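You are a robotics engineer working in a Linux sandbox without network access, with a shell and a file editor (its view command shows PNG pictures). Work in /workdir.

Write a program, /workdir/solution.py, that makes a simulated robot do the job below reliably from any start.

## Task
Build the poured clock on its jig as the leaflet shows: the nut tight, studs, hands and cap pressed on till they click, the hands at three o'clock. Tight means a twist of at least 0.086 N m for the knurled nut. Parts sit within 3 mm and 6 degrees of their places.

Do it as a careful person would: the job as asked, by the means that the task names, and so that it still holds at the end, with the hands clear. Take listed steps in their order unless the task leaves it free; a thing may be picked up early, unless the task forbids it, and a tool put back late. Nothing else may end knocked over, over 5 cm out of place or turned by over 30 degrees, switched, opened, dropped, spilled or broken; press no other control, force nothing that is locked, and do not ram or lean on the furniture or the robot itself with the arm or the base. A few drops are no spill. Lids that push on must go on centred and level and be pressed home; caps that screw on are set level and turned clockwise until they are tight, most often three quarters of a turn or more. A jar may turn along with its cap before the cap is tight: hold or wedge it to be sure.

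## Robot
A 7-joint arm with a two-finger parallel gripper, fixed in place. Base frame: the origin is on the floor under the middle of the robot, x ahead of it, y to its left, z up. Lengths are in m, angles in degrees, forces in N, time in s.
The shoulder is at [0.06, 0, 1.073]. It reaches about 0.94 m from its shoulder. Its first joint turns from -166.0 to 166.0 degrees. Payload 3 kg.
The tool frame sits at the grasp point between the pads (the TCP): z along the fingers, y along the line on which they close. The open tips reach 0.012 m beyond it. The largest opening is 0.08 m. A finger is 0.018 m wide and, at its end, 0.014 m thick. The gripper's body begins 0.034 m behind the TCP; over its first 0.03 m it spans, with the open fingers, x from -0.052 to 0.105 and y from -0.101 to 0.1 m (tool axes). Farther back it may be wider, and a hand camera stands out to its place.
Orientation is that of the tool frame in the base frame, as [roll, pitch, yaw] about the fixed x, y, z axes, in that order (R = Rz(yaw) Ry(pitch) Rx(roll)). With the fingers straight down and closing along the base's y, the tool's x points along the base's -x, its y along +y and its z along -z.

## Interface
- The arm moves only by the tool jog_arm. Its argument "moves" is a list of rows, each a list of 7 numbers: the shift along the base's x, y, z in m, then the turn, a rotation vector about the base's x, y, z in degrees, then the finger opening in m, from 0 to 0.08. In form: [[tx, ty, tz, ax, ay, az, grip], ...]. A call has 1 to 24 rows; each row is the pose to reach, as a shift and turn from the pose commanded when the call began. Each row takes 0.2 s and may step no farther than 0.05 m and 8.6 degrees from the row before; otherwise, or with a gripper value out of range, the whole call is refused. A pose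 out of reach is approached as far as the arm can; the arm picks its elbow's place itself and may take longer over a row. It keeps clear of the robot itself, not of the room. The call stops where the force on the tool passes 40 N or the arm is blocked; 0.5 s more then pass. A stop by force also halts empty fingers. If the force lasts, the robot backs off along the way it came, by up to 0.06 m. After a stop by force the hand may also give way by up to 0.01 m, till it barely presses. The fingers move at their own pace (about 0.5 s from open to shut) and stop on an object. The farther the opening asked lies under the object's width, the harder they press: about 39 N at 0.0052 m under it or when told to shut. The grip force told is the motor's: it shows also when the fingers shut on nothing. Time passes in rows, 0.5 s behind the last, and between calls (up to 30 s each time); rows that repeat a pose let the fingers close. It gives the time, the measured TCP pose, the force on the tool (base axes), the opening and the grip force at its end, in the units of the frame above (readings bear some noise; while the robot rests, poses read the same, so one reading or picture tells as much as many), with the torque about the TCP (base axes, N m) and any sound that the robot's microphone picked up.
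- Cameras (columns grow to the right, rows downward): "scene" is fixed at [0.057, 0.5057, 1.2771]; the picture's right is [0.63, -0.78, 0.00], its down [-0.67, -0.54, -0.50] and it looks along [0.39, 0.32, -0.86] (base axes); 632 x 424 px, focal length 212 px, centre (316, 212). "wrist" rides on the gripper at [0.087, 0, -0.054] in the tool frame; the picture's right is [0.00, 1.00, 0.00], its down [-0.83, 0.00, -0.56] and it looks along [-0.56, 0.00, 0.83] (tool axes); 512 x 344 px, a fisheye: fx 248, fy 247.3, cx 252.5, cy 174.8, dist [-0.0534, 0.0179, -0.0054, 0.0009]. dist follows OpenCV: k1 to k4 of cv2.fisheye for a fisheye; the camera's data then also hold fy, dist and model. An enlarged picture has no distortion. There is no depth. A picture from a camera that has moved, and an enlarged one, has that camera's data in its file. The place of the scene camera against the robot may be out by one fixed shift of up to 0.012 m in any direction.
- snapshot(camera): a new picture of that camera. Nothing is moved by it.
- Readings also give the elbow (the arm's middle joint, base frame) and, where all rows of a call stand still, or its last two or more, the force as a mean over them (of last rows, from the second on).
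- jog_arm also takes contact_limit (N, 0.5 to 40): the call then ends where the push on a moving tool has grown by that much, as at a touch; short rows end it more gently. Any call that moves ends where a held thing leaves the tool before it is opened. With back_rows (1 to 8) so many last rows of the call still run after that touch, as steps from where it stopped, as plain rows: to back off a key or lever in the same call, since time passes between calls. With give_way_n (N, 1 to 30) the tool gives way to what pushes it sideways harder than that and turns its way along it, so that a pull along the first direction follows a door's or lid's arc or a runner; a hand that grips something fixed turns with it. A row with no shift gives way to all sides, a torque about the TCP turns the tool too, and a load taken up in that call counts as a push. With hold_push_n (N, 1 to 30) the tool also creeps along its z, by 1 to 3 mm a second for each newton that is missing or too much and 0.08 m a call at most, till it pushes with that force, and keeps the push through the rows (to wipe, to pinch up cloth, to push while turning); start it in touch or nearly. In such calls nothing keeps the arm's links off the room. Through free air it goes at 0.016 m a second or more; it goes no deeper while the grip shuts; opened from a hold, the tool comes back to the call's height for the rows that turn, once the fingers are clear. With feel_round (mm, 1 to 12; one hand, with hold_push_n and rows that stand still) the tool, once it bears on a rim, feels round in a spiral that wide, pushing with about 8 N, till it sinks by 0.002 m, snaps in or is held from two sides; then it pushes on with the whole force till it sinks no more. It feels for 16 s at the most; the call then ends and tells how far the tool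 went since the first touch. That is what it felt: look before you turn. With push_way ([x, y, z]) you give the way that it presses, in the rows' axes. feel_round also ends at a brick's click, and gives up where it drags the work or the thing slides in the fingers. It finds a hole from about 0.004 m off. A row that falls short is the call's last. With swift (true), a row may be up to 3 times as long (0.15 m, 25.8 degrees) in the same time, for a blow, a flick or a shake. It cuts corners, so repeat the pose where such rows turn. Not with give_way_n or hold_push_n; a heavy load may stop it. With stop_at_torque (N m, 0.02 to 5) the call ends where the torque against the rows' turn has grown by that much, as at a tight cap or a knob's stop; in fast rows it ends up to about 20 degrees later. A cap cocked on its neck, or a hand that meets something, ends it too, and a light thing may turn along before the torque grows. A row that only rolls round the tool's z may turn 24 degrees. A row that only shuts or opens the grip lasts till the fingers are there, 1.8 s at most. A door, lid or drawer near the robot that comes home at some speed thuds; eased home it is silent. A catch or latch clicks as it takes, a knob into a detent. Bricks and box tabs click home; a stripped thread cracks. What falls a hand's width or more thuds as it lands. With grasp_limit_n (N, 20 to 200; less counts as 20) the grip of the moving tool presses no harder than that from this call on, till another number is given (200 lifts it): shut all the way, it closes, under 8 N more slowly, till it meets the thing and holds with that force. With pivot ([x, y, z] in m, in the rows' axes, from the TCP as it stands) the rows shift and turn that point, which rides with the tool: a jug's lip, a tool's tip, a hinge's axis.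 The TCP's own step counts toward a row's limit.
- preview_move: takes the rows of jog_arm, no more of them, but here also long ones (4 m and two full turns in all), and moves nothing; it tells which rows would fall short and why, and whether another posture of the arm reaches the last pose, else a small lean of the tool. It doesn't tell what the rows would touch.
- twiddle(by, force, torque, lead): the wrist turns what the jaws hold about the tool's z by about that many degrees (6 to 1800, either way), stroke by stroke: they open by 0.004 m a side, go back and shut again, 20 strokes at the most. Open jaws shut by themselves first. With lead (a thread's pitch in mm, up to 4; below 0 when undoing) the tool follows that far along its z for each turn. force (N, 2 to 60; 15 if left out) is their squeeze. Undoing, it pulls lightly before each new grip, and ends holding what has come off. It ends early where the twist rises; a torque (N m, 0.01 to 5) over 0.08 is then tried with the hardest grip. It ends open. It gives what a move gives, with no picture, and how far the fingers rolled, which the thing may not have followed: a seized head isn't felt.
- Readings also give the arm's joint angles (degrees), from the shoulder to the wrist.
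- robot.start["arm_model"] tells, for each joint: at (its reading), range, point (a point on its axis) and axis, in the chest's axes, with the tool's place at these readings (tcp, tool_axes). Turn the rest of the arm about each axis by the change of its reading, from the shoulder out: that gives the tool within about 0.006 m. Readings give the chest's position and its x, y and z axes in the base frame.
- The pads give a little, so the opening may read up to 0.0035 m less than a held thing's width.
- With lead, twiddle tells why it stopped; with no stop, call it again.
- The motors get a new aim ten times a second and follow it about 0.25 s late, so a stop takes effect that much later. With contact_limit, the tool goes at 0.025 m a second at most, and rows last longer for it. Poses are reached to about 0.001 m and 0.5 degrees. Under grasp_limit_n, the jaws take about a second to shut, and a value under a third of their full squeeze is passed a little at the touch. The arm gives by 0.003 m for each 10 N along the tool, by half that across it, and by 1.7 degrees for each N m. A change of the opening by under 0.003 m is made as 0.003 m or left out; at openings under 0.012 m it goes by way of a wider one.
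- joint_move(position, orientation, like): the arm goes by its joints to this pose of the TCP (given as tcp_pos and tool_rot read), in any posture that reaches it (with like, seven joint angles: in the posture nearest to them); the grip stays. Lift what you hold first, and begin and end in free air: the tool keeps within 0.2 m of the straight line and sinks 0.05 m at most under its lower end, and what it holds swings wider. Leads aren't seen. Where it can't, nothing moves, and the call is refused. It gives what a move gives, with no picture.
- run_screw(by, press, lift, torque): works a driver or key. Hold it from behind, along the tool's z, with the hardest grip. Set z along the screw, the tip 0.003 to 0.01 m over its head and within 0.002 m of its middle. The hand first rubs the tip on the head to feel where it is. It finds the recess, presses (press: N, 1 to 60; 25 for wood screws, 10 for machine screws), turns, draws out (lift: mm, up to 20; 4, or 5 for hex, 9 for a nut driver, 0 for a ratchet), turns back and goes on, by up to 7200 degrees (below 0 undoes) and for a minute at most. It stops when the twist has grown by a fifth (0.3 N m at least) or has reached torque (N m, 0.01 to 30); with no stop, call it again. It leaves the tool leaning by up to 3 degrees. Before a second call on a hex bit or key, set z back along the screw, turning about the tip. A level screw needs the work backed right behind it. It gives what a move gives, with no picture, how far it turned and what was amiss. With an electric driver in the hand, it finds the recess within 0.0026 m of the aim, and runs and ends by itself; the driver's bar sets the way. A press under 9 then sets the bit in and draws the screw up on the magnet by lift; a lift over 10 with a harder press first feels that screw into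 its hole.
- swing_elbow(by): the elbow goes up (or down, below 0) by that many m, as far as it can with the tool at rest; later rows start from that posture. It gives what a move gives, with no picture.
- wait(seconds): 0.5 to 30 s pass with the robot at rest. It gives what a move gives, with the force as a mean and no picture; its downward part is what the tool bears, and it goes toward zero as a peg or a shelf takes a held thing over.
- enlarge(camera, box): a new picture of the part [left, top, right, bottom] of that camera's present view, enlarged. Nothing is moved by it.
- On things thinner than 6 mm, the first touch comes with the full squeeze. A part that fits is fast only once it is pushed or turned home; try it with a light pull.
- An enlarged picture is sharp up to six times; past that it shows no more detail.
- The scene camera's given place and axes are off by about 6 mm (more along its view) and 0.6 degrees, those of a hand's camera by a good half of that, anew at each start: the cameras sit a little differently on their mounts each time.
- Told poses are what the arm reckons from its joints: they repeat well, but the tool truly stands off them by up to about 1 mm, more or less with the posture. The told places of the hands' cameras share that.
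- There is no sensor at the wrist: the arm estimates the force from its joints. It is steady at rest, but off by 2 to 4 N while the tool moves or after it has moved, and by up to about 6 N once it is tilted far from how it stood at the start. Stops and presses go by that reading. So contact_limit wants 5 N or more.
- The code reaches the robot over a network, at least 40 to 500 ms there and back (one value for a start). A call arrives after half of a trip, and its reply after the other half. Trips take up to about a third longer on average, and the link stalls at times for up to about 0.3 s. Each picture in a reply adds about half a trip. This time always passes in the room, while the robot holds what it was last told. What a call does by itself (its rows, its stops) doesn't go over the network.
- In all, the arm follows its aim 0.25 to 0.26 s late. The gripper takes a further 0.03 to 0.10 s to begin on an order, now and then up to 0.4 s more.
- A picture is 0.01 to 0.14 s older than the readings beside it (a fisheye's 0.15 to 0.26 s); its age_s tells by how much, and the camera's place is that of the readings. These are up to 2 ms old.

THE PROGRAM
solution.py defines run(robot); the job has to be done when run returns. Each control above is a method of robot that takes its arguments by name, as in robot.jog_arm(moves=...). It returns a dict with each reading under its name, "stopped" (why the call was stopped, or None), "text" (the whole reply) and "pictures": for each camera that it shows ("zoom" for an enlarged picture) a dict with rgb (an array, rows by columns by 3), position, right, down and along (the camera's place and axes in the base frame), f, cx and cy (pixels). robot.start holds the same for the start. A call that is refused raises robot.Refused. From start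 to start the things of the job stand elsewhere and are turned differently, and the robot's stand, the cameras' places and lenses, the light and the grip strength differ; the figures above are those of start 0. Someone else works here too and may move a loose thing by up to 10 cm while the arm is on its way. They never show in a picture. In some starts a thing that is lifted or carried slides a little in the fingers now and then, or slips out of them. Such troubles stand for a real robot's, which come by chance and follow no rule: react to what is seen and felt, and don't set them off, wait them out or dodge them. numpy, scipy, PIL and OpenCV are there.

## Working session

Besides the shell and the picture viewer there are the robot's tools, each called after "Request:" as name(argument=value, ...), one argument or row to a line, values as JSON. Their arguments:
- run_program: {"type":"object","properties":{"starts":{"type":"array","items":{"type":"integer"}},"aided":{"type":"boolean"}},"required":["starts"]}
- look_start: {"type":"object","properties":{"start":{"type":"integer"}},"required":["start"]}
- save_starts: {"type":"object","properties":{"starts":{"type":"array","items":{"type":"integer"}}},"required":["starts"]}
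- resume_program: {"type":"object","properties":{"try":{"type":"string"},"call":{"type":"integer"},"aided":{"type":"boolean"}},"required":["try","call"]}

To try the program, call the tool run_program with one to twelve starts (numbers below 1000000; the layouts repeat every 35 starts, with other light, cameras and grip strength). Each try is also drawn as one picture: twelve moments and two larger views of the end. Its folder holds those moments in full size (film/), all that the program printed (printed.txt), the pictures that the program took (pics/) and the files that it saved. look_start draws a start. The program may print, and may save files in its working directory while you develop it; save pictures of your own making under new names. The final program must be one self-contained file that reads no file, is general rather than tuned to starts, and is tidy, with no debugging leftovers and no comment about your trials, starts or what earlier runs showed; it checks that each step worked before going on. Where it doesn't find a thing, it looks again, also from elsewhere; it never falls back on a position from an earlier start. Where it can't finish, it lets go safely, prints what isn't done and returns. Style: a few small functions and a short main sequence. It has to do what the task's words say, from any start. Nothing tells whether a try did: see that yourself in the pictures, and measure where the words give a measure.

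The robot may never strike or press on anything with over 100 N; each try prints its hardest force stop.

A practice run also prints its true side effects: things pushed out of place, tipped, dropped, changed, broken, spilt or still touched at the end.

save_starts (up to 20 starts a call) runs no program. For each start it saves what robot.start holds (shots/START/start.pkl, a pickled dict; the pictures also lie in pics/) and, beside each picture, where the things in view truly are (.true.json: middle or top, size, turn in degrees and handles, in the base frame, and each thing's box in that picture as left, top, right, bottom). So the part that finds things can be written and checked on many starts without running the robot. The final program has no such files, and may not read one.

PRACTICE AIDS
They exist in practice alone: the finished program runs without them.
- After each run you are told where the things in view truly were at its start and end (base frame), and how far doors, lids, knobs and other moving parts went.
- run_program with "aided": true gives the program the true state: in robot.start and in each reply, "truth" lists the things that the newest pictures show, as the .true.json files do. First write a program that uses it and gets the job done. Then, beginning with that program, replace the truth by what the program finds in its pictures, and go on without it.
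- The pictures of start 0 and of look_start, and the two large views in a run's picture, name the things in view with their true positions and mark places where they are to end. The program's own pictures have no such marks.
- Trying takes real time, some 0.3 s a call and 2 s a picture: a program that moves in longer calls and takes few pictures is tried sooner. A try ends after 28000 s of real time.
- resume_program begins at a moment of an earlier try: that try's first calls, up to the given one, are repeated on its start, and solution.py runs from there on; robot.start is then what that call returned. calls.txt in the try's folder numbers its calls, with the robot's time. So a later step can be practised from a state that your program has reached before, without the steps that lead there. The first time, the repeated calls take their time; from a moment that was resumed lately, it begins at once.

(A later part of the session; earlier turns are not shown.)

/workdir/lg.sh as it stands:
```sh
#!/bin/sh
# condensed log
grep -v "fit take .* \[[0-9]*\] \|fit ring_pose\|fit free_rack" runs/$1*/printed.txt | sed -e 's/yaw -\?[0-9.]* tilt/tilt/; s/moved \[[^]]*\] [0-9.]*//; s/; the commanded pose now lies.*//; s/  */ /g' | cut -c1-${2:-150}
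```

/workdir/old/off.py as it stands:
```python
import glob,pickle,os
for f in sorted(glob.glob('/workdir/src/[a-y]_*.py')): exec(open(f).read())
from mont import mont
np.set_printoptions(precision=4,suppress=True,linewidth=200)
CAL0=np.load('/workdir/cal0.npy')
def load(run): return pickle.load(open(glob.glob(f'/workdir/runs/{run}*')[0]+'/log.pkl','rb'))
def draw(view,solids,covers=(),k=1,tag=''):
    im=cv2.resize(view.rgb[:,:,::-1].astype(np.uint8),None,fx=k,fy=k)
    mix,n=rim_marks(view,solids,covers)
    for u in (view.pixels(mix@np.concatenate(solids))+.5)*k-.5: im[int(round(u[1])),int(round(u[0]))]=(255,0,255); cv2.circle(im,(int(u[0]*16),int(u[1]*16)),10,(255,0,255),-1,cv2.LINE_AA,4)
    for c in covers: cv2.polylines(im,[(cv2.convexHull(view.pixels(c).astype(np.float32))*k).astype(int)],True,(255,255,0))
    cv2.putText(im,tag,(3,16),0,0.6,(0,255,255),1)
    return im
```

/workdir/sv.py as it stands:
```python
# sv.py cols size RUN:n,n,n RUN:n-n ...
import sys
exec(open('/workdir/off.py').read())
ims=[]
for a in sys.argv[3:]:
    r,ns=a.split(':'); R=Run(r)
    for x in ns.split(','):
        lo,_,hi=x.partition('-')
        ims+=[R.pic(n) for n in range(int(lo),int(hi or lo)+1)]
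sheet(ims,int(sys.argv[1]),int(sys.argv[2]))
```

```bash
cd /workdir && ls runs | tail -8; ./lg.sh 028_start5 170 | tail -150
```

```text
027_start0
027_start14
027_start5
027_start9
028_start0
028_start17
028_start5
028_start8
[234 690] fit take gold stud [70, 71, 72] [0.4231 0.4216 0.7585] tilt 0.4 q 0.93 | true [-0.1 0.4 -3.5] yaw 131.0 tilt 0 z [0.747, 0.763]
[239 700] fit look_at_held gold stud [73] [0.3506 0.6319 0.812 ] tilt 0.3 q 0.82 | true [ 0.4 0.1 -4. ] yaw 86.0 tilt 0 z [0.8, 0.817]
[239 700] held [-0.1683 -0.3441 9.9745] w 0.0134 aim-pose [ 0.0652 -0.3371 0.0398] [54, 45, 14, 91, -14, 45, 28]
[241 704] # jog_arm [0.3501, 0.6323, 0.8055] F [0.1, 0.4, -0.7] w 0.0134 stopped in row 6: touch
[242 706] # jog_arm [0.3503, 0.6323, 0.8004] F [-0.2, -0.2, 1.2] w 0.0137 stopped in row 3: it sank and bears again, or is held from two sides; {'the tool went since the 
[243 708] lowered: tool-goal [0. 0. 0.8257] F [-0.3, -0.5, 2.1]
[244 709] # jog_arm [0.3503, 0.6325, 0.8001] F [-1.7, -3.0, 8.1] w 0.0137 
[245 710] # jog_arm [0.3503, 0.6327, 0.8] F [-2.9, -5.4, 13.8] w 0.0137 
[246 712] # jog_arm [0.3501, 0.6326, 0.7989] F [-2.3, -7.1, 18.8] w 0.0137 {'heard': 'snap'}
[247 713] pressed True [-0.2 0.3 -0.5743]
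[248 714] == set_stud 3
[255 725] fit examine gold stud [75, 76] [0.4012 0.4465 0.7589] tilt 0.4 q 1.00 | true [-0.2 0.5 -3.9] yaw 131.0 tilt 0 z [0.747, 0.763]
[255 725] grip at [ 0.168 -0.035 0.759] yaw 45 lean 0 shift 0 w 0.015 clear [ 8. 16. 38. 26. 81.] over -221
[257 736] fit take gold stud [75, 76, 77] [0.4014 0.4466 0.7585] tilt 0.7 q 1.00 | true [-0.4 0.4 -3.5] yaw 131.0 tilt 0 z [0.747, 0.763]
[262 746] fit look_at_held gold stud [78] [0.3493 0.5468 0.8116] tilt 0.1 q 0.77 | true [-0.3 0.2 -3.6] yaw 86.0 tilt 0 z [0.8, 0.816]
[262 746] held [ 0.3836 -0.3523 10.3514] w 0.0134 aim-pose [-0.2634 -0.0983 0.2153] [48, 34, 15, 111, -14, 36, 26]
[264 750] # jog_arm [0.3488, 0.5476, 0.807] F [-0.5, 0.4, 0.4] w 0.0134 stopped in row 3: touch
[265 757] # jog_arm [0.3486, 0.5462, 0.8001] F [1.4, 1.3, 1.0] w 0.0137 stopped in row 3: it sank and bears again, or is held from two sides; {'the tool went since the fi
[266 758] lowered: tool-goal [0. 0.2 0.2494] F [-0.2, 0.1, -0.5]
[267 760] # jog_arm [0.3488, 0.5465, 0.7998] F [-0.5, -0.1, 4.1] w 0.0137 
[268 761] # jog_arm [0.3489, 0.5466, 0.7996] F [-1.9, -2.5, 11.2] w 0.0137 
[269 763] # jog_arm [0.3489, 0.5468, 0.7988] F [-2.3, -4.3, 16.1] w 0.0137 {'heard': 'snap'}
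[270 764] pressed True [ 0.2 0.6 -0.9506]
[271 765] == set_stud 6
[278 775] fit examine cap [80, 81] [0.4952 0.243 0.7618] tilt 0.2 q 1.00 
[282 785] fit examine gold stud [82, 83] [0.3794 0.4716 0.7585] tilt 0.2 q 1.00 | true [-0.4 -0.6 -3.5] yaw 131.0 tilt 0 z [0.747, 0.763]
[282 785] grip at [ 0.135 -0.033 0.759] yaw 0 lean 0 shift 0 w 0.015 clear [15. 6. 10. 26. 53.] over -214
[284 794] fit take gold stud [82, 83, 84] [0.3794 0.4716 0.7584] tilt 0.4 q 1.00 | true [-0.4 -0.6 -3.4] yaw 131.0 tilt 0 z [0.747, 0.763]
[289 804] fit look_at_held gold stud [85] [0.2644 0.5487 0.8115] tilt 0.1 q 0.72 | true [-0.4 0.3 -3.5] yaw 131.0 tilt 0 z [0.8, 0.816]
[289 804] held [-0.0145 -0.3115 10.4113] w 0.0134 aim-pose [-0.2269 -0.211 0.3045] [55, 30, 14, 119, -13, 33, 33]
[291 808] # jog_arm [0.264, 0.5488, 0.8049] F [-0.5, 3.0, 0.0] w 0.0134 stopped in row 7: touch
[291 808] lowered: tool-goal [ 0.1806 -0.1493 4.9881] F [-0.5, 3.0, 0.0]
[292 811] # jog_arm [0.2639, 0.5491, 0.8002] F [-2.0, -1.7, 8.2] w 0.0134 
[293 812] # jog_arm [0.264, 0.5493, 0.8] F [-3.1, -4.8, 15.2] w 0.0137 
[294 813] # jog_arm [0.2644, 0.5491, 0.7987] F [-0.5, -2.9, 15.5] w 0.0137 {'heard': 'snap'}
[295 814] pressed True [ 0.4806 0.2507 -1.1119]
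[296 816] == set_stud 9
[303 826] fit examine cap [87, 88] [0.4953 0.2433 0.7613] tilt 0.3 q 0.98 
[307 835] fit examine gold stud [89, 90] [0.4444 0.3968 0.7586] tilt 0.2 q 1.00 | true [-0.4 0.2 -3.6] yaw 131.0 tilt 0 z [0.747, 0.763]
[307 835] grip at [ 0.234 -0.04 0.759] yaw -15 lean 0 shift 0 w 0.015 clear [19. 16. 36. 49. 80.] over -231
[309 843] fit take gold stud [89, 90, 91] [0.4445 0.3968 0.7586] tilt 0.2 q 1.00 | true [-0.5 0.2 -3.6] yaw 131.0 tilt 0 z [0.747, 0.763]
[314 853] fit look_at_held gold stud [92] [0.2656 0.6331 0.8116] tilt 0.2 q 0.82 | true [ 0.4 -0.1 -3.6] yaw 162.0 tilt 0 z [0.8, 0.816]
[314 853] held [-0.0059 -0.2236 10.6484] w 0.0137 aim-pose [ 0.2154 0.1687 -0.1253] [59, 40, 15, 100, -14, 42, 20]
[316 858] lowered: tool-goal [-0.0494 0.3116 1.2515] F [-0.5, 0.6, 3.2]
[317 859] # jog_arm [0.2656, 0.6341, 0.8013] F [-1.0, -2.0, 9.3] w 0.0137 
[318 860] # jog_arm [0.2657, 0.6342, 0.8012] F [-2.1, -4.9, 15.4] w 0.0137 
[319 862] # jog_arm [0.2656, 0.634, 0.8002] F [-1.3, -5.7, 19.2] w 0.0137 {'heard': 'snap'}
[320 863] pressed True [-0.0494 0.3116 0.0515]
[321 864] == set_stud 1
[328 874] fit examine white stud [94, 95] [0.6154 0.4497 0.7518] tilt 0.1 q 1.00 | true [ 0.6 0.3 -3.8] yaw -180.0 tilt 0 z [0.74, 0.756]
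[328 874] grip at [0.317 0.118 0.752] yaw -15 lean 0 shift 0 w 0.012 clear [43. 38. 27. 27. 34.] over -70
[330 907] fit take white stud [94, 95, 96] [0.6154 0.4495 0.7519] tilt 0.5 q 1.00 | true [ 0.6 0.5 -3.9] yaw -180.0 tilt 0 z [0.74, 0.756]
[335 918] fit look_at_held white stud [97] [0.3659 0.6046 0.8122] tilt 0.1 q 0.76 | true [ 0.1 0.4 -4.2] yaw -135.0 tilt 2 z [0.799, 0.816]
[335 918] held [ 0.6482 -0.2913 10.3261] w 0.0106 aim-pose [-0.0516 -0.0352 -0.531 ] [50, 42, 15, 96, -15, 43, -3]
[337 922] lowered: tool-goal [-0.1712 0.8711 1.6714] F [0.5, 0.0, 4.4]
[338 923] # jog_arm [0.3655, 0.6065, 0.8013] F [0.4, 0.3, 8.8] w 0.0106 
[339 925] # jog_arm [0.3656, 0.6065, 0.8012] F [-1.2, -2.5, 14.5] w 0.0106 
[340 926] # jog_arm [0.3656, 0.6062, 0.8003] F [-2.5, -5.6, 17.9] w 0.0106 {'heard': 'snap'}
[341 927] pressed True [0.1288 0.3711 0.6714]
[342 928] == set_stud 2
[349 939] fit examine white stud [99, 100] [0.5217 0.5182 0.7519] tilt 0.2 q 1.00 | true [ 0.3 -0.2 -3.9] yaw -63.0 tilt 0 z [0.74, 0.756]
[349 939] grip at [0.203 0.1 0.752] yaw -15 lean 0 shift 0 w 0.012 clear [ 5. 15. 24. 35. 45.] over -90
[351 971] fit take white stud [99, 100, 101] [0.5216 0.5182 0.7519] tilt 0.2 q 1.00 | true [ 0.4 -0.2 -3.9] yaw -63.0 tilt 0 z [0.74, 0.756]
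[356 981] fit look_at_held white stud [102] [0.3652 0.5728 0.8123] tilt 0.3 q 0.75 | true [ 0.8 0.2 -4.3] yaw -53.0 tilt 6 z [0.799, 0.817]
[356 981] held [ 1.0531 -0.4793 13.7498] w 0.0104 aim-pose [ 0.0369 0.3788 -0.2407] [51, 37, 12, 104, -11, 39, 24]
[358 985] lowered: tool-goal [0.1242 0.8139 2.0434] F [-0.1, 1.5, 4.6]
[359 987] # jog_arm [0.3656, 0.5754, 0.8049] F [-0.6, 1.1, 10.6] w 0.0104 
[360 988] # jog_arm [0.3657, 0.5752, 0.804] F [-3.0, -6.1, 15.9] w 0.0104 {'heard': 'snap'}
[361 989] pressed True [-0.0758 -0.0861 0.9434]
[362 990] == set_stud 4
[369 1000] fit examine white stud [104, 105] [0.5452 0.4913 0.7516] tilt 0.1 q 1.00 | true [-0.2 -0.3 -3.6] yaw 66.0 tilt 0 z [0.74, 0.756]
[369 1000] grip at [0.238 0.098 0.752] yaw -15 lean 0 shift 0 w 0.012 clear [60. 54. 38. 37. 45.] over -94
[371 1031] fit take white stud [104, 105, 106] [0.5452 0.4913 0.7517] tilt 0.0 q 1.00 | true [-0.2 -0.3 -3.7] yaw 66.0 tilt 0 z [0.74, 0.756]
[376 1042] fit look_at_held white stud [107] [0.3219 0.5318 0.8113] tilt 0.3 q 0.68 | true [ 0.1 0.2 -3.3] yaw 81.0 tilt 2 z [0.799, 0.816]
[376 1042] held [ 0.4328 -0.3296 10.4453] w 0.0106 aim-pose [-0.0215 -0.0491 0.1453] [52, 30, 12, 117, -11, 34, 26]
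[378 1045] # jog_arm [0.3224, 0.5326, 0.806] F [-0.1, -0.8, -0.3] w 0.0106 stopped in row 5: touch
[379 1052] # jog_arm [0.3221, 0.5311, 0.8016] F [0.1, 0.0, 2.1] w 0.0106 stopped in row 3: it sank and bears again, or is held from two sides; {'the tool went since the f
[380 1053] lowered: tool-goal [0.1 0.5 1.4536] F [-0.7, -0.7, 5.2]
[381 1054] # jog_arm [0.3223, 0.5316, 0.8013] F [-1.0, -0.3, 8.8] w 0.0106 
[382 1056] # jog_arm [0.3222, 0.5313, 0.8002] F [-4.1, -2.1, 13.3] w 0.0106 {'heard': 'snap'}
[383 1057] pressed True [0. 0.2 0.4536]
[384 1058] == set_stud 5
[391 1068] fit examine white stud [109, 110] [0.4478 0.444 0.7586] tilt 0.3 q 1.00 | true [ 0.2 -0. -3.6] yaw 176.0 tilt 0 z [0.747, 0.763]
[391 1068] grip at [ 0.203 -0.004 0.759] yaw 45 lean 0 shift 0 w 0.012 clear [11. 15. 42. 31. 75.] over -194
[393 1101] fit take white stud [109, 110, 111] [0.4479 0.4441 0.7586] tilt 0.1 q 0.99 | true [ 0.1 -0.1 -3.6] yaw 176.0 tilt 0 z [0.747, 0.763]
[398 1112] fit look_at_held white stud [112] [0.2909 0.5325 0.8115] tilt 0.2 q 0.62 | true [ 0.1 0.5 -3.5] yaw 100.0 tilt 0 z [0.8, 0.816]
[398 1112] held [-0.0092 -0.3478 9.6763] w 0.0104 aim-pose [-0.1371 -0.0808 0.4432] [59, 28, 8, 120, -7, 32, 56]
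[400 1116] lowered: tool-goal [-0.4176 -0.2222 1.524 ] F [0.3, 2.4, 3.8]
[401 1118] # jog_arm [0.2901, 0.5329, 0.8006] F [-0.6, 0.6, 8.7] w 0.0104 
[402 1119] # jog_arm [0.2904, 0.533, 0.7996] F [-0.8, -1.0, 13.5] w 0.0109 
[403 1121] # jog_arm [0.2907, 0.5332, 0.7989] F [-3.9, -5.9, 18.1] w 0.0109 {'heard': 'snap'}
[404 1122] pressed True [ 0.1824 0.2778 -0.076 ]
[405 1123] == set_stud 7
[412 1134] fit examine white stud [114, 115] [0.4696 0.419 0.7588] tilt 0.2 q 1.00 | true [ 0.4 -0. -3.8] yaw -136.0 tilt 0 z [0.747, 0.763]
[412 1134] grip at [ 0.236 -0.007 0.759] yaw -15 lean 0 shift 0 w 0.012 clear [103. 91. 29. 96. 75.] over -198
[414 1166] fit take white stud [114, 115, 116] [0.4696 0.419 0.7588] tilt 0.1 q 1.00 | true [ 0.4 0. -3.8] yaw -136.0 tilt 0 z [0.747, 0.763]
[419 1176] fit look_at_held white stud [117] [0.2493 0.5761 0.8116] tilt 0.0 q 0.79 | true [-0.3 -0.1 -3.6] yaw -91.0 tilt 0 z [0.8, 0.816]
[419 1176] held [ 0.2898 -0.2431 10.2331] w 0.0109 aim-pose [-0.0079 -0.1716 0.0912] [56, 32, 16, 114, -15, 35, 7]
[421 1180] lowered: tool-goal [0.2255 0.1281 1.6663] F [-0.1, 0.9, 1.8]
[422 1182] # jog_arm [0.249, 0.5765, 0.8012] F [-1.0, -1.9, 8.2] w 0.0109 
[423 1183] # jog_arm [0.249, 0.5766, 0.8011] F [-1.9, -4.9, 14.5] w 0.0109 
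[424 1184] # jog_arm [0.2489, 0.5765, 0.7999] F [-3.8, -5.1, 19.0] w 0.0109 {'heard': 'snap'}
[425 1185] pressed True [ 0.0255 -0.5719 0.1663]
[426 1187] == set_stud 8
[433 1197] fit examine white stud [119, 120] [0.4829 0.5357 0.7515] tilt 0.3 q 1.00 | true [ 0.1 0.3 -3.5] yaw 45.0 tilt 0 z [0.74, 0.756]
[433 1197] grip at [0.163 0.085 0.752] yaw -15 lean 0 shift 0 w 0.012 clear [26. 23. 12. 19. 54.] over -101
[435 1227] fit take white stud [119, 120, 121] [0.4829 0.5356 0.7516] tilt 0.7 q 1.00 | true [ 0.1 0.4 -3.6] yaw 45.0 tilt 0 z [0.74, 0.756]
[440 1237] fit look_at_held white stud [122] [0.2498 0.6065 0.8121] tilt 0.2 q 0.67 | true [ 0.2 -0.5 -3.1] yaw 75.0 tilt 0 z [0.8, 0.817]
[440 1237] held [-0.2934 -0.2217 10.2493] w 0.0109 aim-pose [ 0.0723 0.2657 -0.2226] [60, 36, 13, 107, -12, 38, 20]
[442 1242] lowered: tool-goal [-0.0126 0.2536 1.3515] F [-1.3, 1.1, 2.0]
[443 1243] # jog_arm [0.2493, 0.6072, 0.801] F [-2.2, -1.5, 8.8] w 0.0109 
[444 1244] # jog_arm [0.2493, 0.6073, 0.8008] F [-2.9, -4.4, 14.8] w 0.0109 
[445 1246] # jog_arm [0.2492, 0.6076, 0.7997] F [-2.6, -6.8, 19.4] w 0.0109 {'heard': 'snap'}
[446 1247] pressed True [-0.3126 -0.3464 -0.0485]
[447 1248] == set_stud 10
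[454 1258] fit examine white stud [124, 125] [0.5578 0.2823 0.7632] tilt 0.1 q 0.57 
[454 1258] fit examine hour hand [124, 125] [0.559 0.2834 0.7597] tilt 0.7 q 0.88 
[454 1258] fit examine minute hand [124, 125] [0.559 0.2834 0.7598] tilt 0.7 q 0.99 
[458 1293] fit examine hour hand [126, 127] [0.4974 0.3252 0.76 ] tilt 0.3 q 0.89 
[458 1293] fit examine minute hand [126, 127] [0.4974 0.3252 0.7602] tilt 0.2 q 0.73 
[464 1326] fit examine white stud [129, 130] [0.5228 0.572 0.7517] tilt 0.1 q 1.00 | true [ 0.2 -0. -3.7] yaw 167.0 tilt 0 z [0.74, 0.756]
[464 1326] grip at [0.165 0.139 0.752] yaw -15 lean 0 shift 0 w 0.012 clear [15. 15. 16. 17. 23.] over -49
[466 1359] fit take white stud [129, 130, 131] [0.5228 0.572 0.7517] tilt 0.2 q 1.00 | true [ 0.2 -0. -3.7] yaw 167.0 tilt 0 z [0.74, 0.756]
[471 1369] fit look_at_held white stud [132] [0.2931 0.6484 0.8121] tilt 0.1 q 0.74 | true [-0.1 0.6 -4.1] yaw -160.0 tilt 6 z [0.799, 0.817]
[471 1369] held [ 1.1792 -0.728 14.0648] w 0.0101 aim-pose [ 0.325 -0.2104 -0.191 ] [61, 43, 10, 93, -10, 45, 16]
[473 1374] # jog_arm [0.2931, 0.65, 0.8057] F [-0.2, 0.3, 3.5] w 0.0101 stopped in row 7: touch
[473 1374] lowered: tool-goal [0.182 0.0474 2.1355] F [-0.2, 0.3, 3.5]
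[474 1375] # jog_arm [0.2932, 0.6503, 0.805] F [-2.6, -2.7, 10.7] w 0.0101 
[475 1377] # jog_arm [0.2933, 0.6499, 0.804] F [-2.5, -5.0, 13.6] w 0.0104 {'heard': 'snap'}
[476 1378] pressed True [ 0.382 -0.1526 0.4355]
[477 1379] == set_stud 11
[484 1390] fit examine white stud [134, 135] [0.558 0.2822 0.7628] tilt 0.1 q 0.57 
[484 1390] fit examine hour hand [134, 135] [0.5591 0.2834 0.759 ] tilt 0.5 q 0.85 
[484 1390] fit examine minute hand [134, 135] [0.5591 0.2834 0.7592] tilt 0.4 q 0.95 
[488 1423] fit examine hour hand [136, 137] [0.4978 0.3257 0.7588] tilt 0.6 q 0.90 
[488 1423] fit examine minute hand [136, 137] [0.4981 0.3327 0.7459] tilt 0.1 q 0.56 
[494 1460] fit examine white stud [139, 140] [0.4741 0.6151 0.7519] tilt 0.1 q 1.00 | true [-0.1 -0.1 -3.9] yaw -6.0 tilt 0 z [0.74, 0.756]
[494 1460] grip at [0.1 0.135 0.752] yaw 0 lean 0 shift 0 w 0.012 clear [25. 22. 21. 17. 45.] over -43
[496 1489] fit take white stud [139, 140, 141] [0.4741 0.6149 0.7523] tilt 0.4 q 1.00 | true [-0.1 0.1 -4.3] yaw -6.0 tilt 0 z [0.74, 0.756]
[501 1500] fit look_at_held white stud [142] [0.3245 0.6481 0.8122] tilt 0.1 q 0.81 | true [-1.5 -0.1 -4.2] yaw 82.0 tilt 4 z [0.799, 0.816]
[501 1500] held [ 0.9645 -0.3121 13.8919] w 0.0104 aim-pose [-0.115 -0.0528 -0.5379] [48, 48, 25, 90, -24, 48, -54]
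[503 1505] # jog_arm [0.3232, 0.6489, 0.8059] F [-0.6, -0.4, 1.2] w 0.0104 stopped in row 7: touch
[503 1505] lowered: tool-goal [0.0744 0.5591 2.5044] F [-0.6, -0.4, 1.2]
[504 1507] # jog_arm [0.3231, 0.6488, 0.8054] F [-1.5, 0.2, 8.4] w 0.0104 
[505 1508] # jog_arm [0.3232, 0.6486, 0.8044] F [-1.7, -2.3, 12.5] w 0.0104 {'heard': 'snap'}
[506 1509] pressed True [-0.1256 -0.1409 1.1044]
[507 1511] == set_hand hour hand 3
[507 1511] == measure_face
Stopped at the hour hand: the face does not show where it should. Not done: the hour hand, the minute hand, the cap
[513 1523] end
```

```bash
cd /workdir && ls; cat mk.sh edit1.py; ls runs/028_start5*; tail -5 runs/028_start5/calls.txt; cat runs/028_start5/printed.txt | tail -3
```

```text
ba.py
c1.py
c2.py
c3.py
c4.py
c5.py
cal.pkl
cal0.npy
cal0b.npy
devlib.py
e1.py
e2.py
edit1.py
final.py
g1.py
g2.py
geo.py
ik.py
lay.pkl
lay.py
laytab.py
lg.sh
lib0.py
m1.py
m2.py
m3.py
m4.py
m5.py
m6.py
m7.py
mk.sh
mont.py
off.py
old
pics
runs
s1.py
s2.py
shots
show.py
solution.py
src
start0
sv.py
t1.py
t2.py
t3.py
t4.py
t5.py
t6.py
t7.py
v1.py
v2.py
v3.py
v4.py
v5.py
v6.py
v7.py
v8.py
x1.py
x10.py
x11.py
x12.py
x2.py
x3.py
x4.py
x5.py
x6.py
x7.py
x8.py
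x9.py
x_pos.py
#!/bin/sh
cat src/[a-y]_*.py > final.py; cat final.py devlib.py $1 > solution.py; python3 -c "import ast;ast.parse(open('/workdir/solution.py').read())"; wc -l final.py
import re
def sub(path, old, new, count=1):
    s=open(path).read()
    assert old in s, (path, old[:60])
    open(path,'w').write(s.replace(old,new,count))
def block(path, start, end, new):
    s=open(path).read(); i=s.index(start); j=s.index(end,i) if end else len(s)
    open(path,'w').write(s[:i]+new+s[j:])
A,B,C,D,E,F=[f'/workdir/src/{n}.py' for n in 'a_base b_see c_kit d_find e_handle f_steps'.split()]
calls.txt
film
film.png
fits.pkl
pics
printed.txt
solution.py
states.pkl
views.pkl
509 1516.1 s jog_arm
510 1516.5 s enlarge
511 1520.5 s jog_arm
512 1520.8 s enlarge
513 1523.1 s jog_arm
[512 1520]   fit ring_pose face [143, 144] [0.3082 0.5914 0.7939] yaw -45.3 tilt 0.2 q 0.29 moved [ 0.7  0.7 -0.1] 0.4 | true [ -5.2  -5.4 -12.9] yaw -45.0 tilt 0 z [0.777, 0.785]
Stopped at the hour hand: the face does not show where it should. Not done: the hour hand, the minute hand, the cap
[513 1523] end
```

```bash
cd /workdir && ./lg.sh 028_start0 170 | tail -32; echo ------; ./lg.sh 028_start17 190 | tail -42; echo -----; ./lg.sh 028_start8 170 | tail -32
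```

```text
[63 128] fit examine white stud [26, 27] [0.4108 0.4604 0.7518] tilt 0.3 q 0.98 | true [ 0.2 0.6 -3.8] yaw 143.0 tilt 0 z [0.74, 0.756]
[69 162] grip at [0.114 0.032 0.752] yaw 60 lean 0 shift 0 w 0.012 clear [ 7. 12. 22. 29. 46.] over -203
[71 168] fit take white stud [26, 27, 31] [0.4108 0.4605 0.7517] tilt 0.8 q 0.99 | true [ 0.2 0.5 -3.7] yaw 143.0 tilt 0 z [0.74, 0.756]
[76 179] fit look_at_held white stud [32] [0.3316 0.3273 0.7803] tilt 0.2 q 0.74 | true [ 0.4 0.7 -4.3] yaw 69.0 tilt 0 z [0.768, 0.785]
[76 179] held [ 0.3079 -0.1502 9.9331] w 0.0105 aim-pose [ 0.0995 -0.3508 0.586 ] [32, 17, 14, 150, -18, 14, 33]
[78 183] lowered: tool-goal [ 0.0155 -0.1296 0.6672] F [0.0, -0.5, 0.6]
[86 195] fit examine gold stud [34, 35] [0.3723 0.4428 0.7554] tilt 0.2 q 1.00 | true [ 0.7 0.2 -3.4] yaw -68.0 tilt 0 z [0.744, 0.76]
[92 206] grip at [ 0.1 -0.008 0.755] yaw 90 lean 0 shift 0 w 0.015 clear [ 6. 11. 25. 32. 50.] over -240
[94 212] fit take gold stud [34, 35, 39] [0.3723 0.4428 0.7554] tilt 0.5 q 0.95 | true [ 0.7 0.2 -3.4] yaw -68.0 tilt 0 z [0.744, 0.76]
[99 225] fit look_at_held gold stud [40] [0.3558 0.3045 0.7806] tilt 0.1 q 0.82 | true [ 0.2 0.5 -3.6] yaw -173.0 tilt 0 z [0.769, 0.785]
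[99 225] held [ 0.3227 -0.0557 9.5893] w 0.0137 aim-pose [0.3024 0.3052 0.1942] [25, 18, 17, 150, -20, 15, 30]
[101 229] lowered: tool-goal [0.3083 0.8471 0.1131] F [0.2, -0.4, -0.3]
[109 241] fit examine gold stud [42, 43] [0.4232 0.4252 0.7515] tilt 0.3 q 0.99 | true [ 0.8 0.8 -3.5] yaw -3.0 tilt 0 z [0.74, 0.756]
[115 252] grip at [0.148 0.016 0.751] yaw 0 lean 0 shift 0 w 0.015 clear [38. 24. 21. 46. 57.] over -222
[117 256] fit take gold stud [42, 43, 47] [0.4232 0.4253 0.7516] tilt 0.4 q 0.99 | true [ 0.8 0.7 -3.6] yaw -3.0 tilt 0 z [0.74, 0.756]
[122 266] fit look_at_held gold stud [48] [0.3542 0.3507 0.781 ] tilt 0.5 q 0.68 | true [ 0.8 0.3 -4. ] yaw -18.0 tilt 4 z [0.768, 0.786]
[122 266] held [ 0.3748 -0.3699 11.0093] w 0.0133 aim-pose [ 0.0643 -0.102 -0.1359] [25, 21, 21, 143, -24, 18, 38]
[124 270] lowered: tool-goal [-0.0273 -0.1237 0.0882] F [-0.7, 0.4, 0.0]
[130 280] == put_washer rubber washer
[136 289] fit examine rubber washer [52, 53] [0.4216 0.178 0.7586] tilt 0.7 q 1.00 | true [ 0.4 1. -0.6] yaw 131.0 tilt 0 z [0.757, 0.76]
[136 289] grip at [ 0.322 -0.16 0.759] yaw -30 lean 0 shift 0 w 0.028 clear [203. 189. 133. 202. 145.] over -375
[138 293] fit take rubber washer [52, 53, 54] [0.4216 0.178 0.7586] tilt 0.5 q 1.00 | true [ 0.4 1. -0.6] yaw 131.0 tilt 0 z [0.757, 0.76]
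[142 302] # jog_arm [0.3922, 0.2655, 0.8503] F [0.4, -0.9, 0.6] w 0.025 stopped in row 3: the held thing left the tool; the commanded pose is 
put_washer: it slipped out of the fingers
[146 311] == put_washer rubber washer
put_washer: no rubber washer was found
[215 410] == put_washer rubber washer
put_washer: no rubber washer was found
[288 514] == put_washer rubber washer
put_washer: no rubber washer was found
Stopped at the rubber washer: put_washer failed again and again. Not done: the rubber washer, the face, seating the face, the brass washer, the nut, the stud at 12, the s
[358 614] end
------
[222 450] grip at [ 0.389 -0.194 0.758] yaw -15 lean 0 shift 0 w 0.02 clear [290. 276. 216. 271. 228.] over -327
[224 458] fit take brass washer [76, 77, 78] [0.4108 0.2855 0.76 ] tilt 0.2 q 0.79 | true [ 1.2 0.5 -2. ] yaw 130.0 tilt 0 z [0.757, 0.759]
[229 468] fit look_at_held brass washer [79] [0.2723 0.6972 0.8311] tilt 0.6 q 0.79 | true [ 0.7 0.8 -1.1] yaw 173.0 tilt 0 z [0.829, 0.831]
[229 468] held [ 0.3566 0.0621 10.7213] w 0.0184 aim-pose [ 0.288 -0.3901 -0.2127] [60, 49, 17, 81, -16, 52, 22]
[231 473] lowered: tool-goal [ 0.0037 -0.227 -0.0204] F [-0.2, 0.6, 2.0]
[236 480] # jog_arm [0.2726, 0.697, 0.7986] F [-0.7, -0.6, 2.1] w 0.0124 stopped in row 9: touch
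[236 480] touch -0.0
[236 480] == screw_nut
[243 488] fit examine nut [81, 82] [0.4112 0.3636 0.7612] tilt 0.2 q 0.99 | true [-0.2 0.4 -0.2] yaw 130.0 tilt 0 z [0.757, 0.765]
[243 488] grip at [ 0.333 -0.138 0.761] yaw -15 lean 0 shift 0 w 0.0218 clear [221. 207. 148. 225. 160.] over -277
[245 494] fit take nut [81, 82, 83] [0.4112 0.3635 0.7613] tilt 0.9 q 0.98 | true [-0.2 0.5 -0.3] yaw 130.0 tilt 0 z [0.757, 0.765]
[250 504] fit look_at_held nut [84] [0.2722 0.6969 0.8353] tilt 0.8 q 0.96 | true [ 0.8 0.1 -0.3] yaw 146.0 tilt 0 z [0.831, 0.839]
[250 504] held [-0.0823 0.0485 9.0344] w 0.0206 aim-pose [ 0.2056 -0.1844 -0.3032] [61, 49, 16, 81, -15, 52, 35]
[252 508] lowered: tool-goal [-0.0382 -0.268 0.2656] F [-0.2, -0.4, 2.5]
[256 561] # twiddle [0.2726, 0.6965, 0.7991] F [-0.3, -0.6, 1.1] w 0.032 {'fingers rolled': 720.0, 'strokes': 6}
[260 612] # twiddle [0.2714, 0.6967, 0.7986] F [-0.5, -1.1, 0.7] w 0.033 {'fingers rolled': 720.0, 'strokes': 6}
[264 662] # twiddle [0.2722, 0.6968, 0.7978] F [0.2, 0.6, 1.6] w 0.032 {'fingers rolled': 720.0, 'strokes': 6}
[268 678] # twiddle [0.2723, 0.696, 0.8015] F [0.7, -0.1, -0.3] w 0.0318 the twist at the wrist rose to the torque asked for {'fingers rolled': 2.0, 'strokes': 2}
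[272 693] # twiddle [0.2722, 0.6966, 0.8014] F [0.3, 0.8, -0.4] w 0.0338 the twist at the wrist rose to the torque asked for {'fingers rolled': 22.0, 'strokes': 2}
[276 708] # twiddle [0.2723, 0.6964, 0.8015] F [-0.3, 1.0, 1.3] w 0.0338 the twist at the wrist rose to the torque asked for {'fingers rolled': 22.0, 'strokes': 2}
[280 724] # twiddle [0.2725, 0.6959, 0.8016] F [1.1, 0.2, 1.0] w 0.0338 the twist at the wrist rose to the torque asked for {'fingers rolled': 22.0, 'strokes': 2}
[287 734] fit screw_nut nut [85, 86] [0.2721 0.6965 0.7912] tilt 0.1 q 0.79 | true [-0.1 0.5 -1.2] yaw 125.0 tilt 0 z [0.786, 0.794]
[287 734] == measure_face
[291 738] == set_stud 12
[297 748] fit examine gold stud [90, 91] [0.4394 0.5113 0.7579] tilt 0.2 q 1.00 | true [-0.4 -0.3 -2.9] yaw 135.0 tilt 0 z [0.747, 0.763]
[297 748] grip at [ 0.249 -0.014 0.758] yaw 45 lean 0 shift 0 w 0.015 clear [ 8. 15. 42. 49. 83.] over -148
[299 758] fit take gold stud [90, 91, 92] [0.4391 0.5113 0.7587] tilt 0.3 q 0.97 | true [-0.1 -0.3 -3.7] yaw 135.0 tilt 0 z [0.747, 0.763]
[304 767] fit look_at_held gold stud [93] [0.3173 0.7366 0.8117] tilt 0.2 q 0.75 | true [ 0.7 0.4 -3.7] yaw 104.0 tilt 0 z [0.8, 0.816]
[304 767] held [ 0.0676 0.1472 10.1141] w 0.0136 aim-pose [-0.1552 -0.1365 0.0957] [62, 63, 15, 57, -16, 62, 16]
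[306 771] lowered: tool-goal [-0.1868 0.0762 1.5862] F [-1.0, -0.6, 4.9]
[307 772] # jog_arm [0.3174, 0.7369, 0.801] F [-1.6, -2.5, 9.5] w 0.0136 
[308 773] # jog_arm [0.3175, 0.7375, 0.8002] F [-3.1, -2.7, 13.1] w 0.0136 
[309 774] # jog_arm [0.3174, 0.7376, 0.7976] F [-1.1, -1.2, 13.2] w 0.0136 
[310 775] pressed False [-0.0868 -0.1238 -1.9138]
[315 782] # jog_arm [0.3179, 0.7363, 0.8079] F [-0.3, -0.2, 2.2] w 0.0 stopped in row 9: touch
[315 782] touch 1.9
[316 784] # jog_arm [0.318, 0.7366, 0.8077] F [-1.8, -3.5, 9.3] w 0.0 
[317 785] # jog_arm [0.3179, 0.7368, 0.8076] F [-1.0, -3.5, 13.6] w 0.0 
[318 786] # jog_arm [0.3179, 0.7368, 0.8076] F [-2.0, -6.2, 18.5] w 0.0 
[319 787] pressed False [-0.3 0.2 1.9]
Stopped at the stud at 12: the gold stud does not click. Not done: the stud at 12, the stud at 3, the stud at 6, the stud at 9, the stud at 1, the stud at 2, the stud at 4, the stud at 5, th
[321 790] end
-----
[96 216] lowered: tool-goal [0.3182 0.1045 0.2145] F [-1.4, -1.2, 1.7]
[102 224] fit examine white stud(lying) [40, 41] [ 0.4662 -0.1128 0.7454] tilt 0.0 q 0.82 | true [-0.2 -0.2 0.6] yaw 30.0 tilt 90 z [0.738, 0.754]
[105 256] fit take white stud(lying) [40, 41, 42] [ 0.4662 -0.1128 0.7454] tilt 0.2 q 0.78 | true [-0.2 -0.2 0.6] yaw 30.0 tilt 90 z [0.738, 0.754]
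[111 270] fit look_at_held white stud(lying) [43] [ 0.4411 -0.3135 0.7794] tilt 72.7 q 0.55 | true [ 0.9 -0.5 -1.4] yaw 163.0 tilt 17 z [0.767, 0.788]
[111 270] held [ 0.9655 -0.1216 12.11 ] w 0.0101 aim-pose [-0.2244 -0.0317 -0.3407] [-68, 28, 20, 132, -128, 7, 119]
[113 274] # jog_arm [0.4386, -0.3107, 0.7696] F [0.0, 1.5, 0.6] w 0.0101 stopped in row 7: touch
[113 274] lowered: tool-goal [-0.2393 0.619 1.6899] F [0.0, 1.5, 0.6]
[121 284] fit examine gold stud [45, 46] [ 0.5422 -0.3229 0.7465] tilt 0.0 q 0.56 | true [-2.2 0.9 0.5] yaw 45.0 tilt 90 z [0.739, 0.756]
[121 284] fit examine gold stud(lying) [45, 46] [ 0.5403 -0.3212 0.7467] tilt 0.3 q 0.94 | true [-0.3 -0.8 0.3] yaw 45.0 tilt 90 z [0.739, 0.756]
[121 284] fit examine cap(lying) [45, 46] [ 0.5422 -0.3231 0.7513] tilt 0.1 q 0.58 
[121 284] == stand_up 
[127 294] grip at [0.095 0.024 0.747] yaw -88 lean 16 shift 5 w 0.016 clear [ 8. 6. 19. 8. 66.] over -207
[129 299] fit take gold stud(lying) [45, 46, 50] [ 0.5403 -0.3214 0.7468] tilt 2.0 q 0.88 | true [-0.3 -0.6 0.2] yaw 45.0 tilt 90 z [0.739, 0.756]
[130 302] # jog_arm [0.5352, -0.3266, 0.7592] F [-0.8, 0.9, 1.4] w 0.0242 stopped in row 12: touch
clear_studs: the fingers met something
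[132 305] == clear_studs
[138 313] fit examine gold stud(lying) [52, 53] [ 0.5404 -0.3214 0.7467] tilt 0.5 q 0.99 | true [-0.4 -0.6 0.3] yaw 45.0 tilt 90 z [0.739, 0.756]
[138 313] == stand_up 
[144 324] grip at [0.095 0.024 0.747] yaw -89 lean 16 shift 5 w 0.016 clear [ 8. 6. 19. 8. 66.] over -207
[146 328] fit take gold stud(lying) [52, 53, 57] [ 0.5402 -0.3213 0.747 ] tilt 1.9 q 0.88 | true [-0.2 -0.7 -0. ] yaw 45.0 tilt 90 z [0.739, 0.756]
[147 332] # jog_arm [0.5354, -0.3262, 0.7594] F [-0.9, 0.2, 2.0] w 0.0242 stopped in row 12: touch
clear_studs: the fingers met something
[149 335] == clear_studs
[155 343] fit examine gold stud(lying) [59, 60] [ 0.5401 -0.3212 0.7471] tilt 0.5 q 0.98 | true [-0.1 -0.8 -0.1] yaw 45.0 tilt 90 z [0.739, 0.756]
[155 343] fit examine cap(lying) [59, 60] [ 0.5421 -0.323 0.7517] tilt 0.1 q 0.57 
[155 343] == stand_up 
[161 353] grip at [0.095 0.024 0.747] yaw -89 lean 16 shift 5 w 0.016 clear [ 8. 7. 19. 8. 66.] over -207
[163 357] fit take gold stud(lying) [59, 60, 64] [ 0.5401 -0.3211 0.7469] tilt 1.4 q 0.83 | true [-0.1 -0.9 0.1] yaw 45.0 tilt 90 z [0.739, 0.756]
[164 361] # jog_arm [0.5344, -0.3271, 0.7589] F [0.0, -0.6, 1.9] w 0.0242 stopped in row 12: touch
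clear_studs: the fingers met something
Stopped at clearing the jig: clear_studs failed again and again. Not done: clearing the jig, the rubber washer, the face, seating the face, the brass washer, the nut, the
[167 365] end
```

```bash
cd /workdir && python3 sv.py 4 400 028_start0:54-59 028_start8:45,50; cat runs/028_start0/calls.txt | sed -n 138,148p
```

```text
138 293.4 s enlarge
139 297.2 s jog_arm
140 298.8 s jog_arm
141 300.8 s jog_arm
142 302.1 s jog_arm
143 304.5 s jog_arm
144 307.1 s jog_arm
145 308.7 s jog_arm
146 310.8 s jog_arm
147 313.9 s jog_arm
148 314.3 s enlarge
```

View /workdir/pics/m.png

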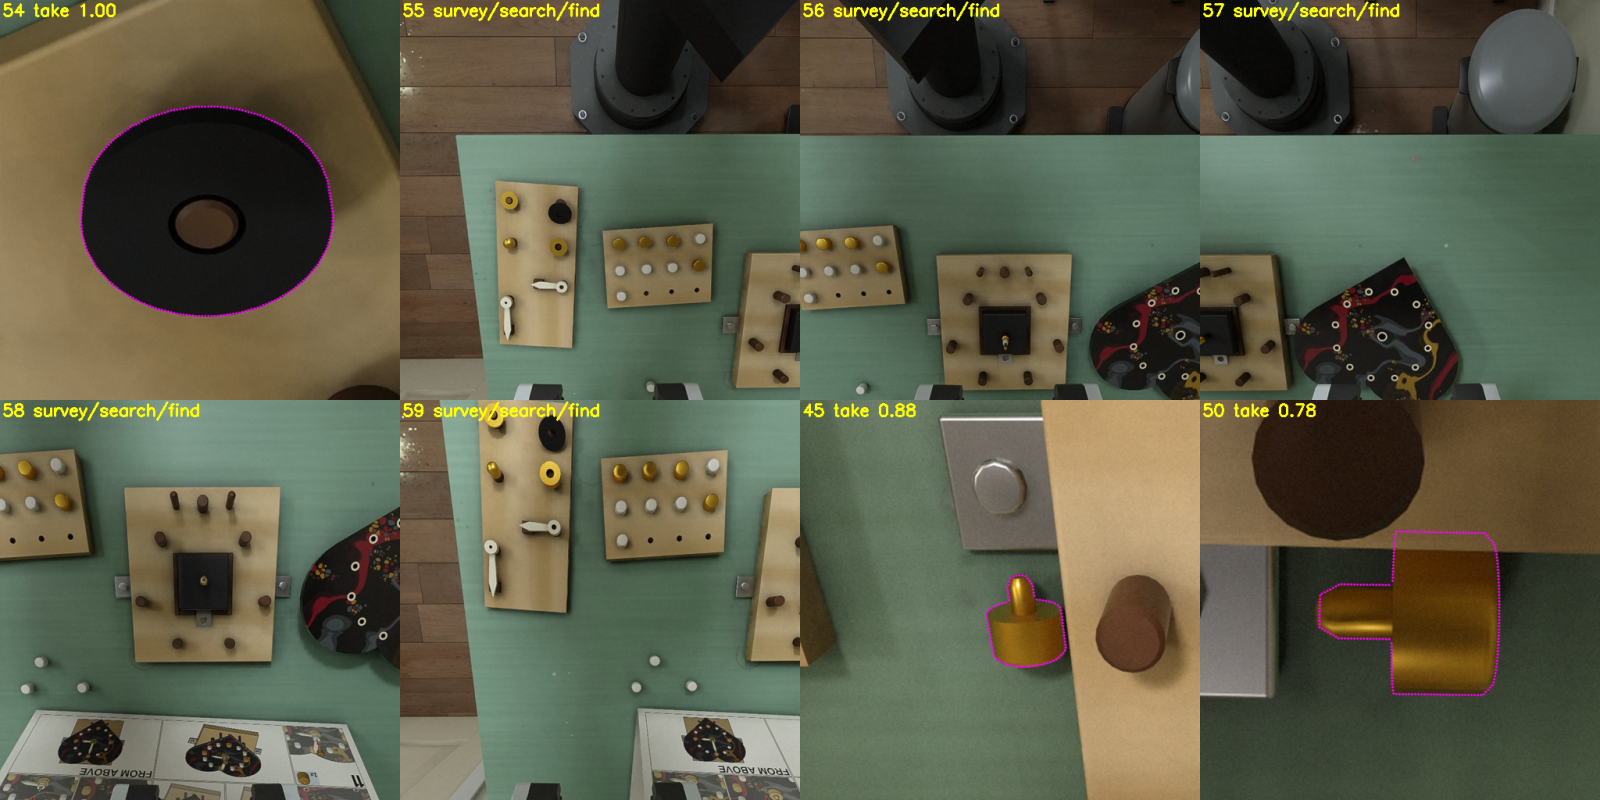

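```bash
cd /workdir && grep -l "left the tool" runs/*/printed.txt; grep -h -B3 "left the tool" runs/*/printed.txt | cut -c1-200; for r in runs/02[0-9]*; do echo $r $(grep -c " held " $r/printed.txt) $(grep " held " $r/printed.txt | sed 's/.*held \[//; s/\].*//' | awk '{printf "%.0f ", $3}'); done
```

```text
runs/021_start0/printed.txt
runs/027_start0/printed.txt
runs/028_start0/printed.txt
      cap minute hand [0.325, 0.536, 0.807] -45.0 4 [0.801, 0.812]
      cap centre cap [0.499, 0.166, 0.763] 131.0 0 [0.757, 0.768]
shut 410.2 [0.4977 0.1651 0.7628] F [-0.3, -0.56, 1.48] M [-0.1, -0.11, 0.04] w 0.0113 39.0 [30, 26, -7, 141, 11, 14, -29] None {}
  # 50 jog_arm 411.8 [0.4982, 0.1652, 0.7913] w 0.0 stopped in row 4: the held thing left the tool; the commanded pose is now the measured one {}
--
[156 295]   grip at [ 0.322 -0.159  0.759] yaw -30 lean 0 shift 0 w 0.028 clear [203. 189. 133. 202. 145.] over -375
[158 300]   fit take rubber washer [62, 63, 64] [0.4217 0.1779 0.7589] yaw -0.3 tilt 0.5 q 0.99 moved [ 0.1 -0.1 -0.3] 0.4 | true [ 0.3  1.1 -0.9] yaw 131.0 tilt 0 z [0.757, 0.76]
[158 300]   fit take rubber washer [64] [0.4218 0.1779 0.7588] yaw -0.3 tilt 0.4 q 1.00 moved [ 0.1 -0.  -0.1] 0.1 | true [ 0.2  1.1 -0.8] yaw 131.0 tilt 0 z [0.757, 0.76]
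[160 306]    # jog_arm [0.4216, 0.1784, 0.7682] F [-0.8, 0.5, 1.8] w 0.0254 stopped in row 3: the held thing left the tool; the commanded pose is  
--
[136 289]   grip at [ 0.322 -0.16   0.759] yaw -30 lean 0 shift 0 w 0.028 clear [203. 189. 133. 202. 145.] over -375
[138 293]   fit take rubber washer [52, 53, 54] [0.4216 0.178  0.7586] yaw 0.2 tilt 0.5 q 1.00 moved [-0.  0.  0.] 0.4 | true [ 0.4  1.  -0.6] yaw 131.0 tilt 0 z [0.757, 0.76]
[138 293]   fit take rubber washer [54] [0.4217 0.1781 0.7586] yaw 0.2 tilt 0.5 q 1.00 moved [ 0.1  0.1 -0.1] 0.1 | true [ 0.3  0.9 -0.6] yaw 131.0 tilt 0 z [0.757, 0.76]
[142 302]    # jog_arm [0.3922, 0.2655, 0.8503] F [0.4, -0.9, 0.6] w 0.025 stopped in row 3: the held thing left the tool; the commanded pose is  
runs/020_start0 0
runs/021_start0 1 0
runs/022_start0 0
runs/023_start1 0
runs/023_start11 0
runs/023_start13 0
runs/023_start17 0
runs/023_start5 0
runs/023_start8 0
runs/024_start0 0
runs/025_start0 3 10 10 14
runs/025_start14 5 11 0 15 0 8
runs/025_start5 4 10 10 16 0
runs/025_start9 0
runs/026_start0 0
runs/026_start5 0
runs/027_start0 8 15 9 11 10 0 10 9 9
runs/027_start14 6 16 0 11 8 9 9
runs/027_start5 5 15 10 10 10 8
runs/027_start9 5 15 9 9 9 9
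runs/028_start0 5 15 10 10 11 0
runs/028_start17 10 15 10 10 10 7 12 9 11 9 10
runs/028_start5 21 15 10 10 9 10 8 10 0 10 0 10 11 10 14 10 0 10 10 10 14 14
runs/028_start8 3 14 9 12
```

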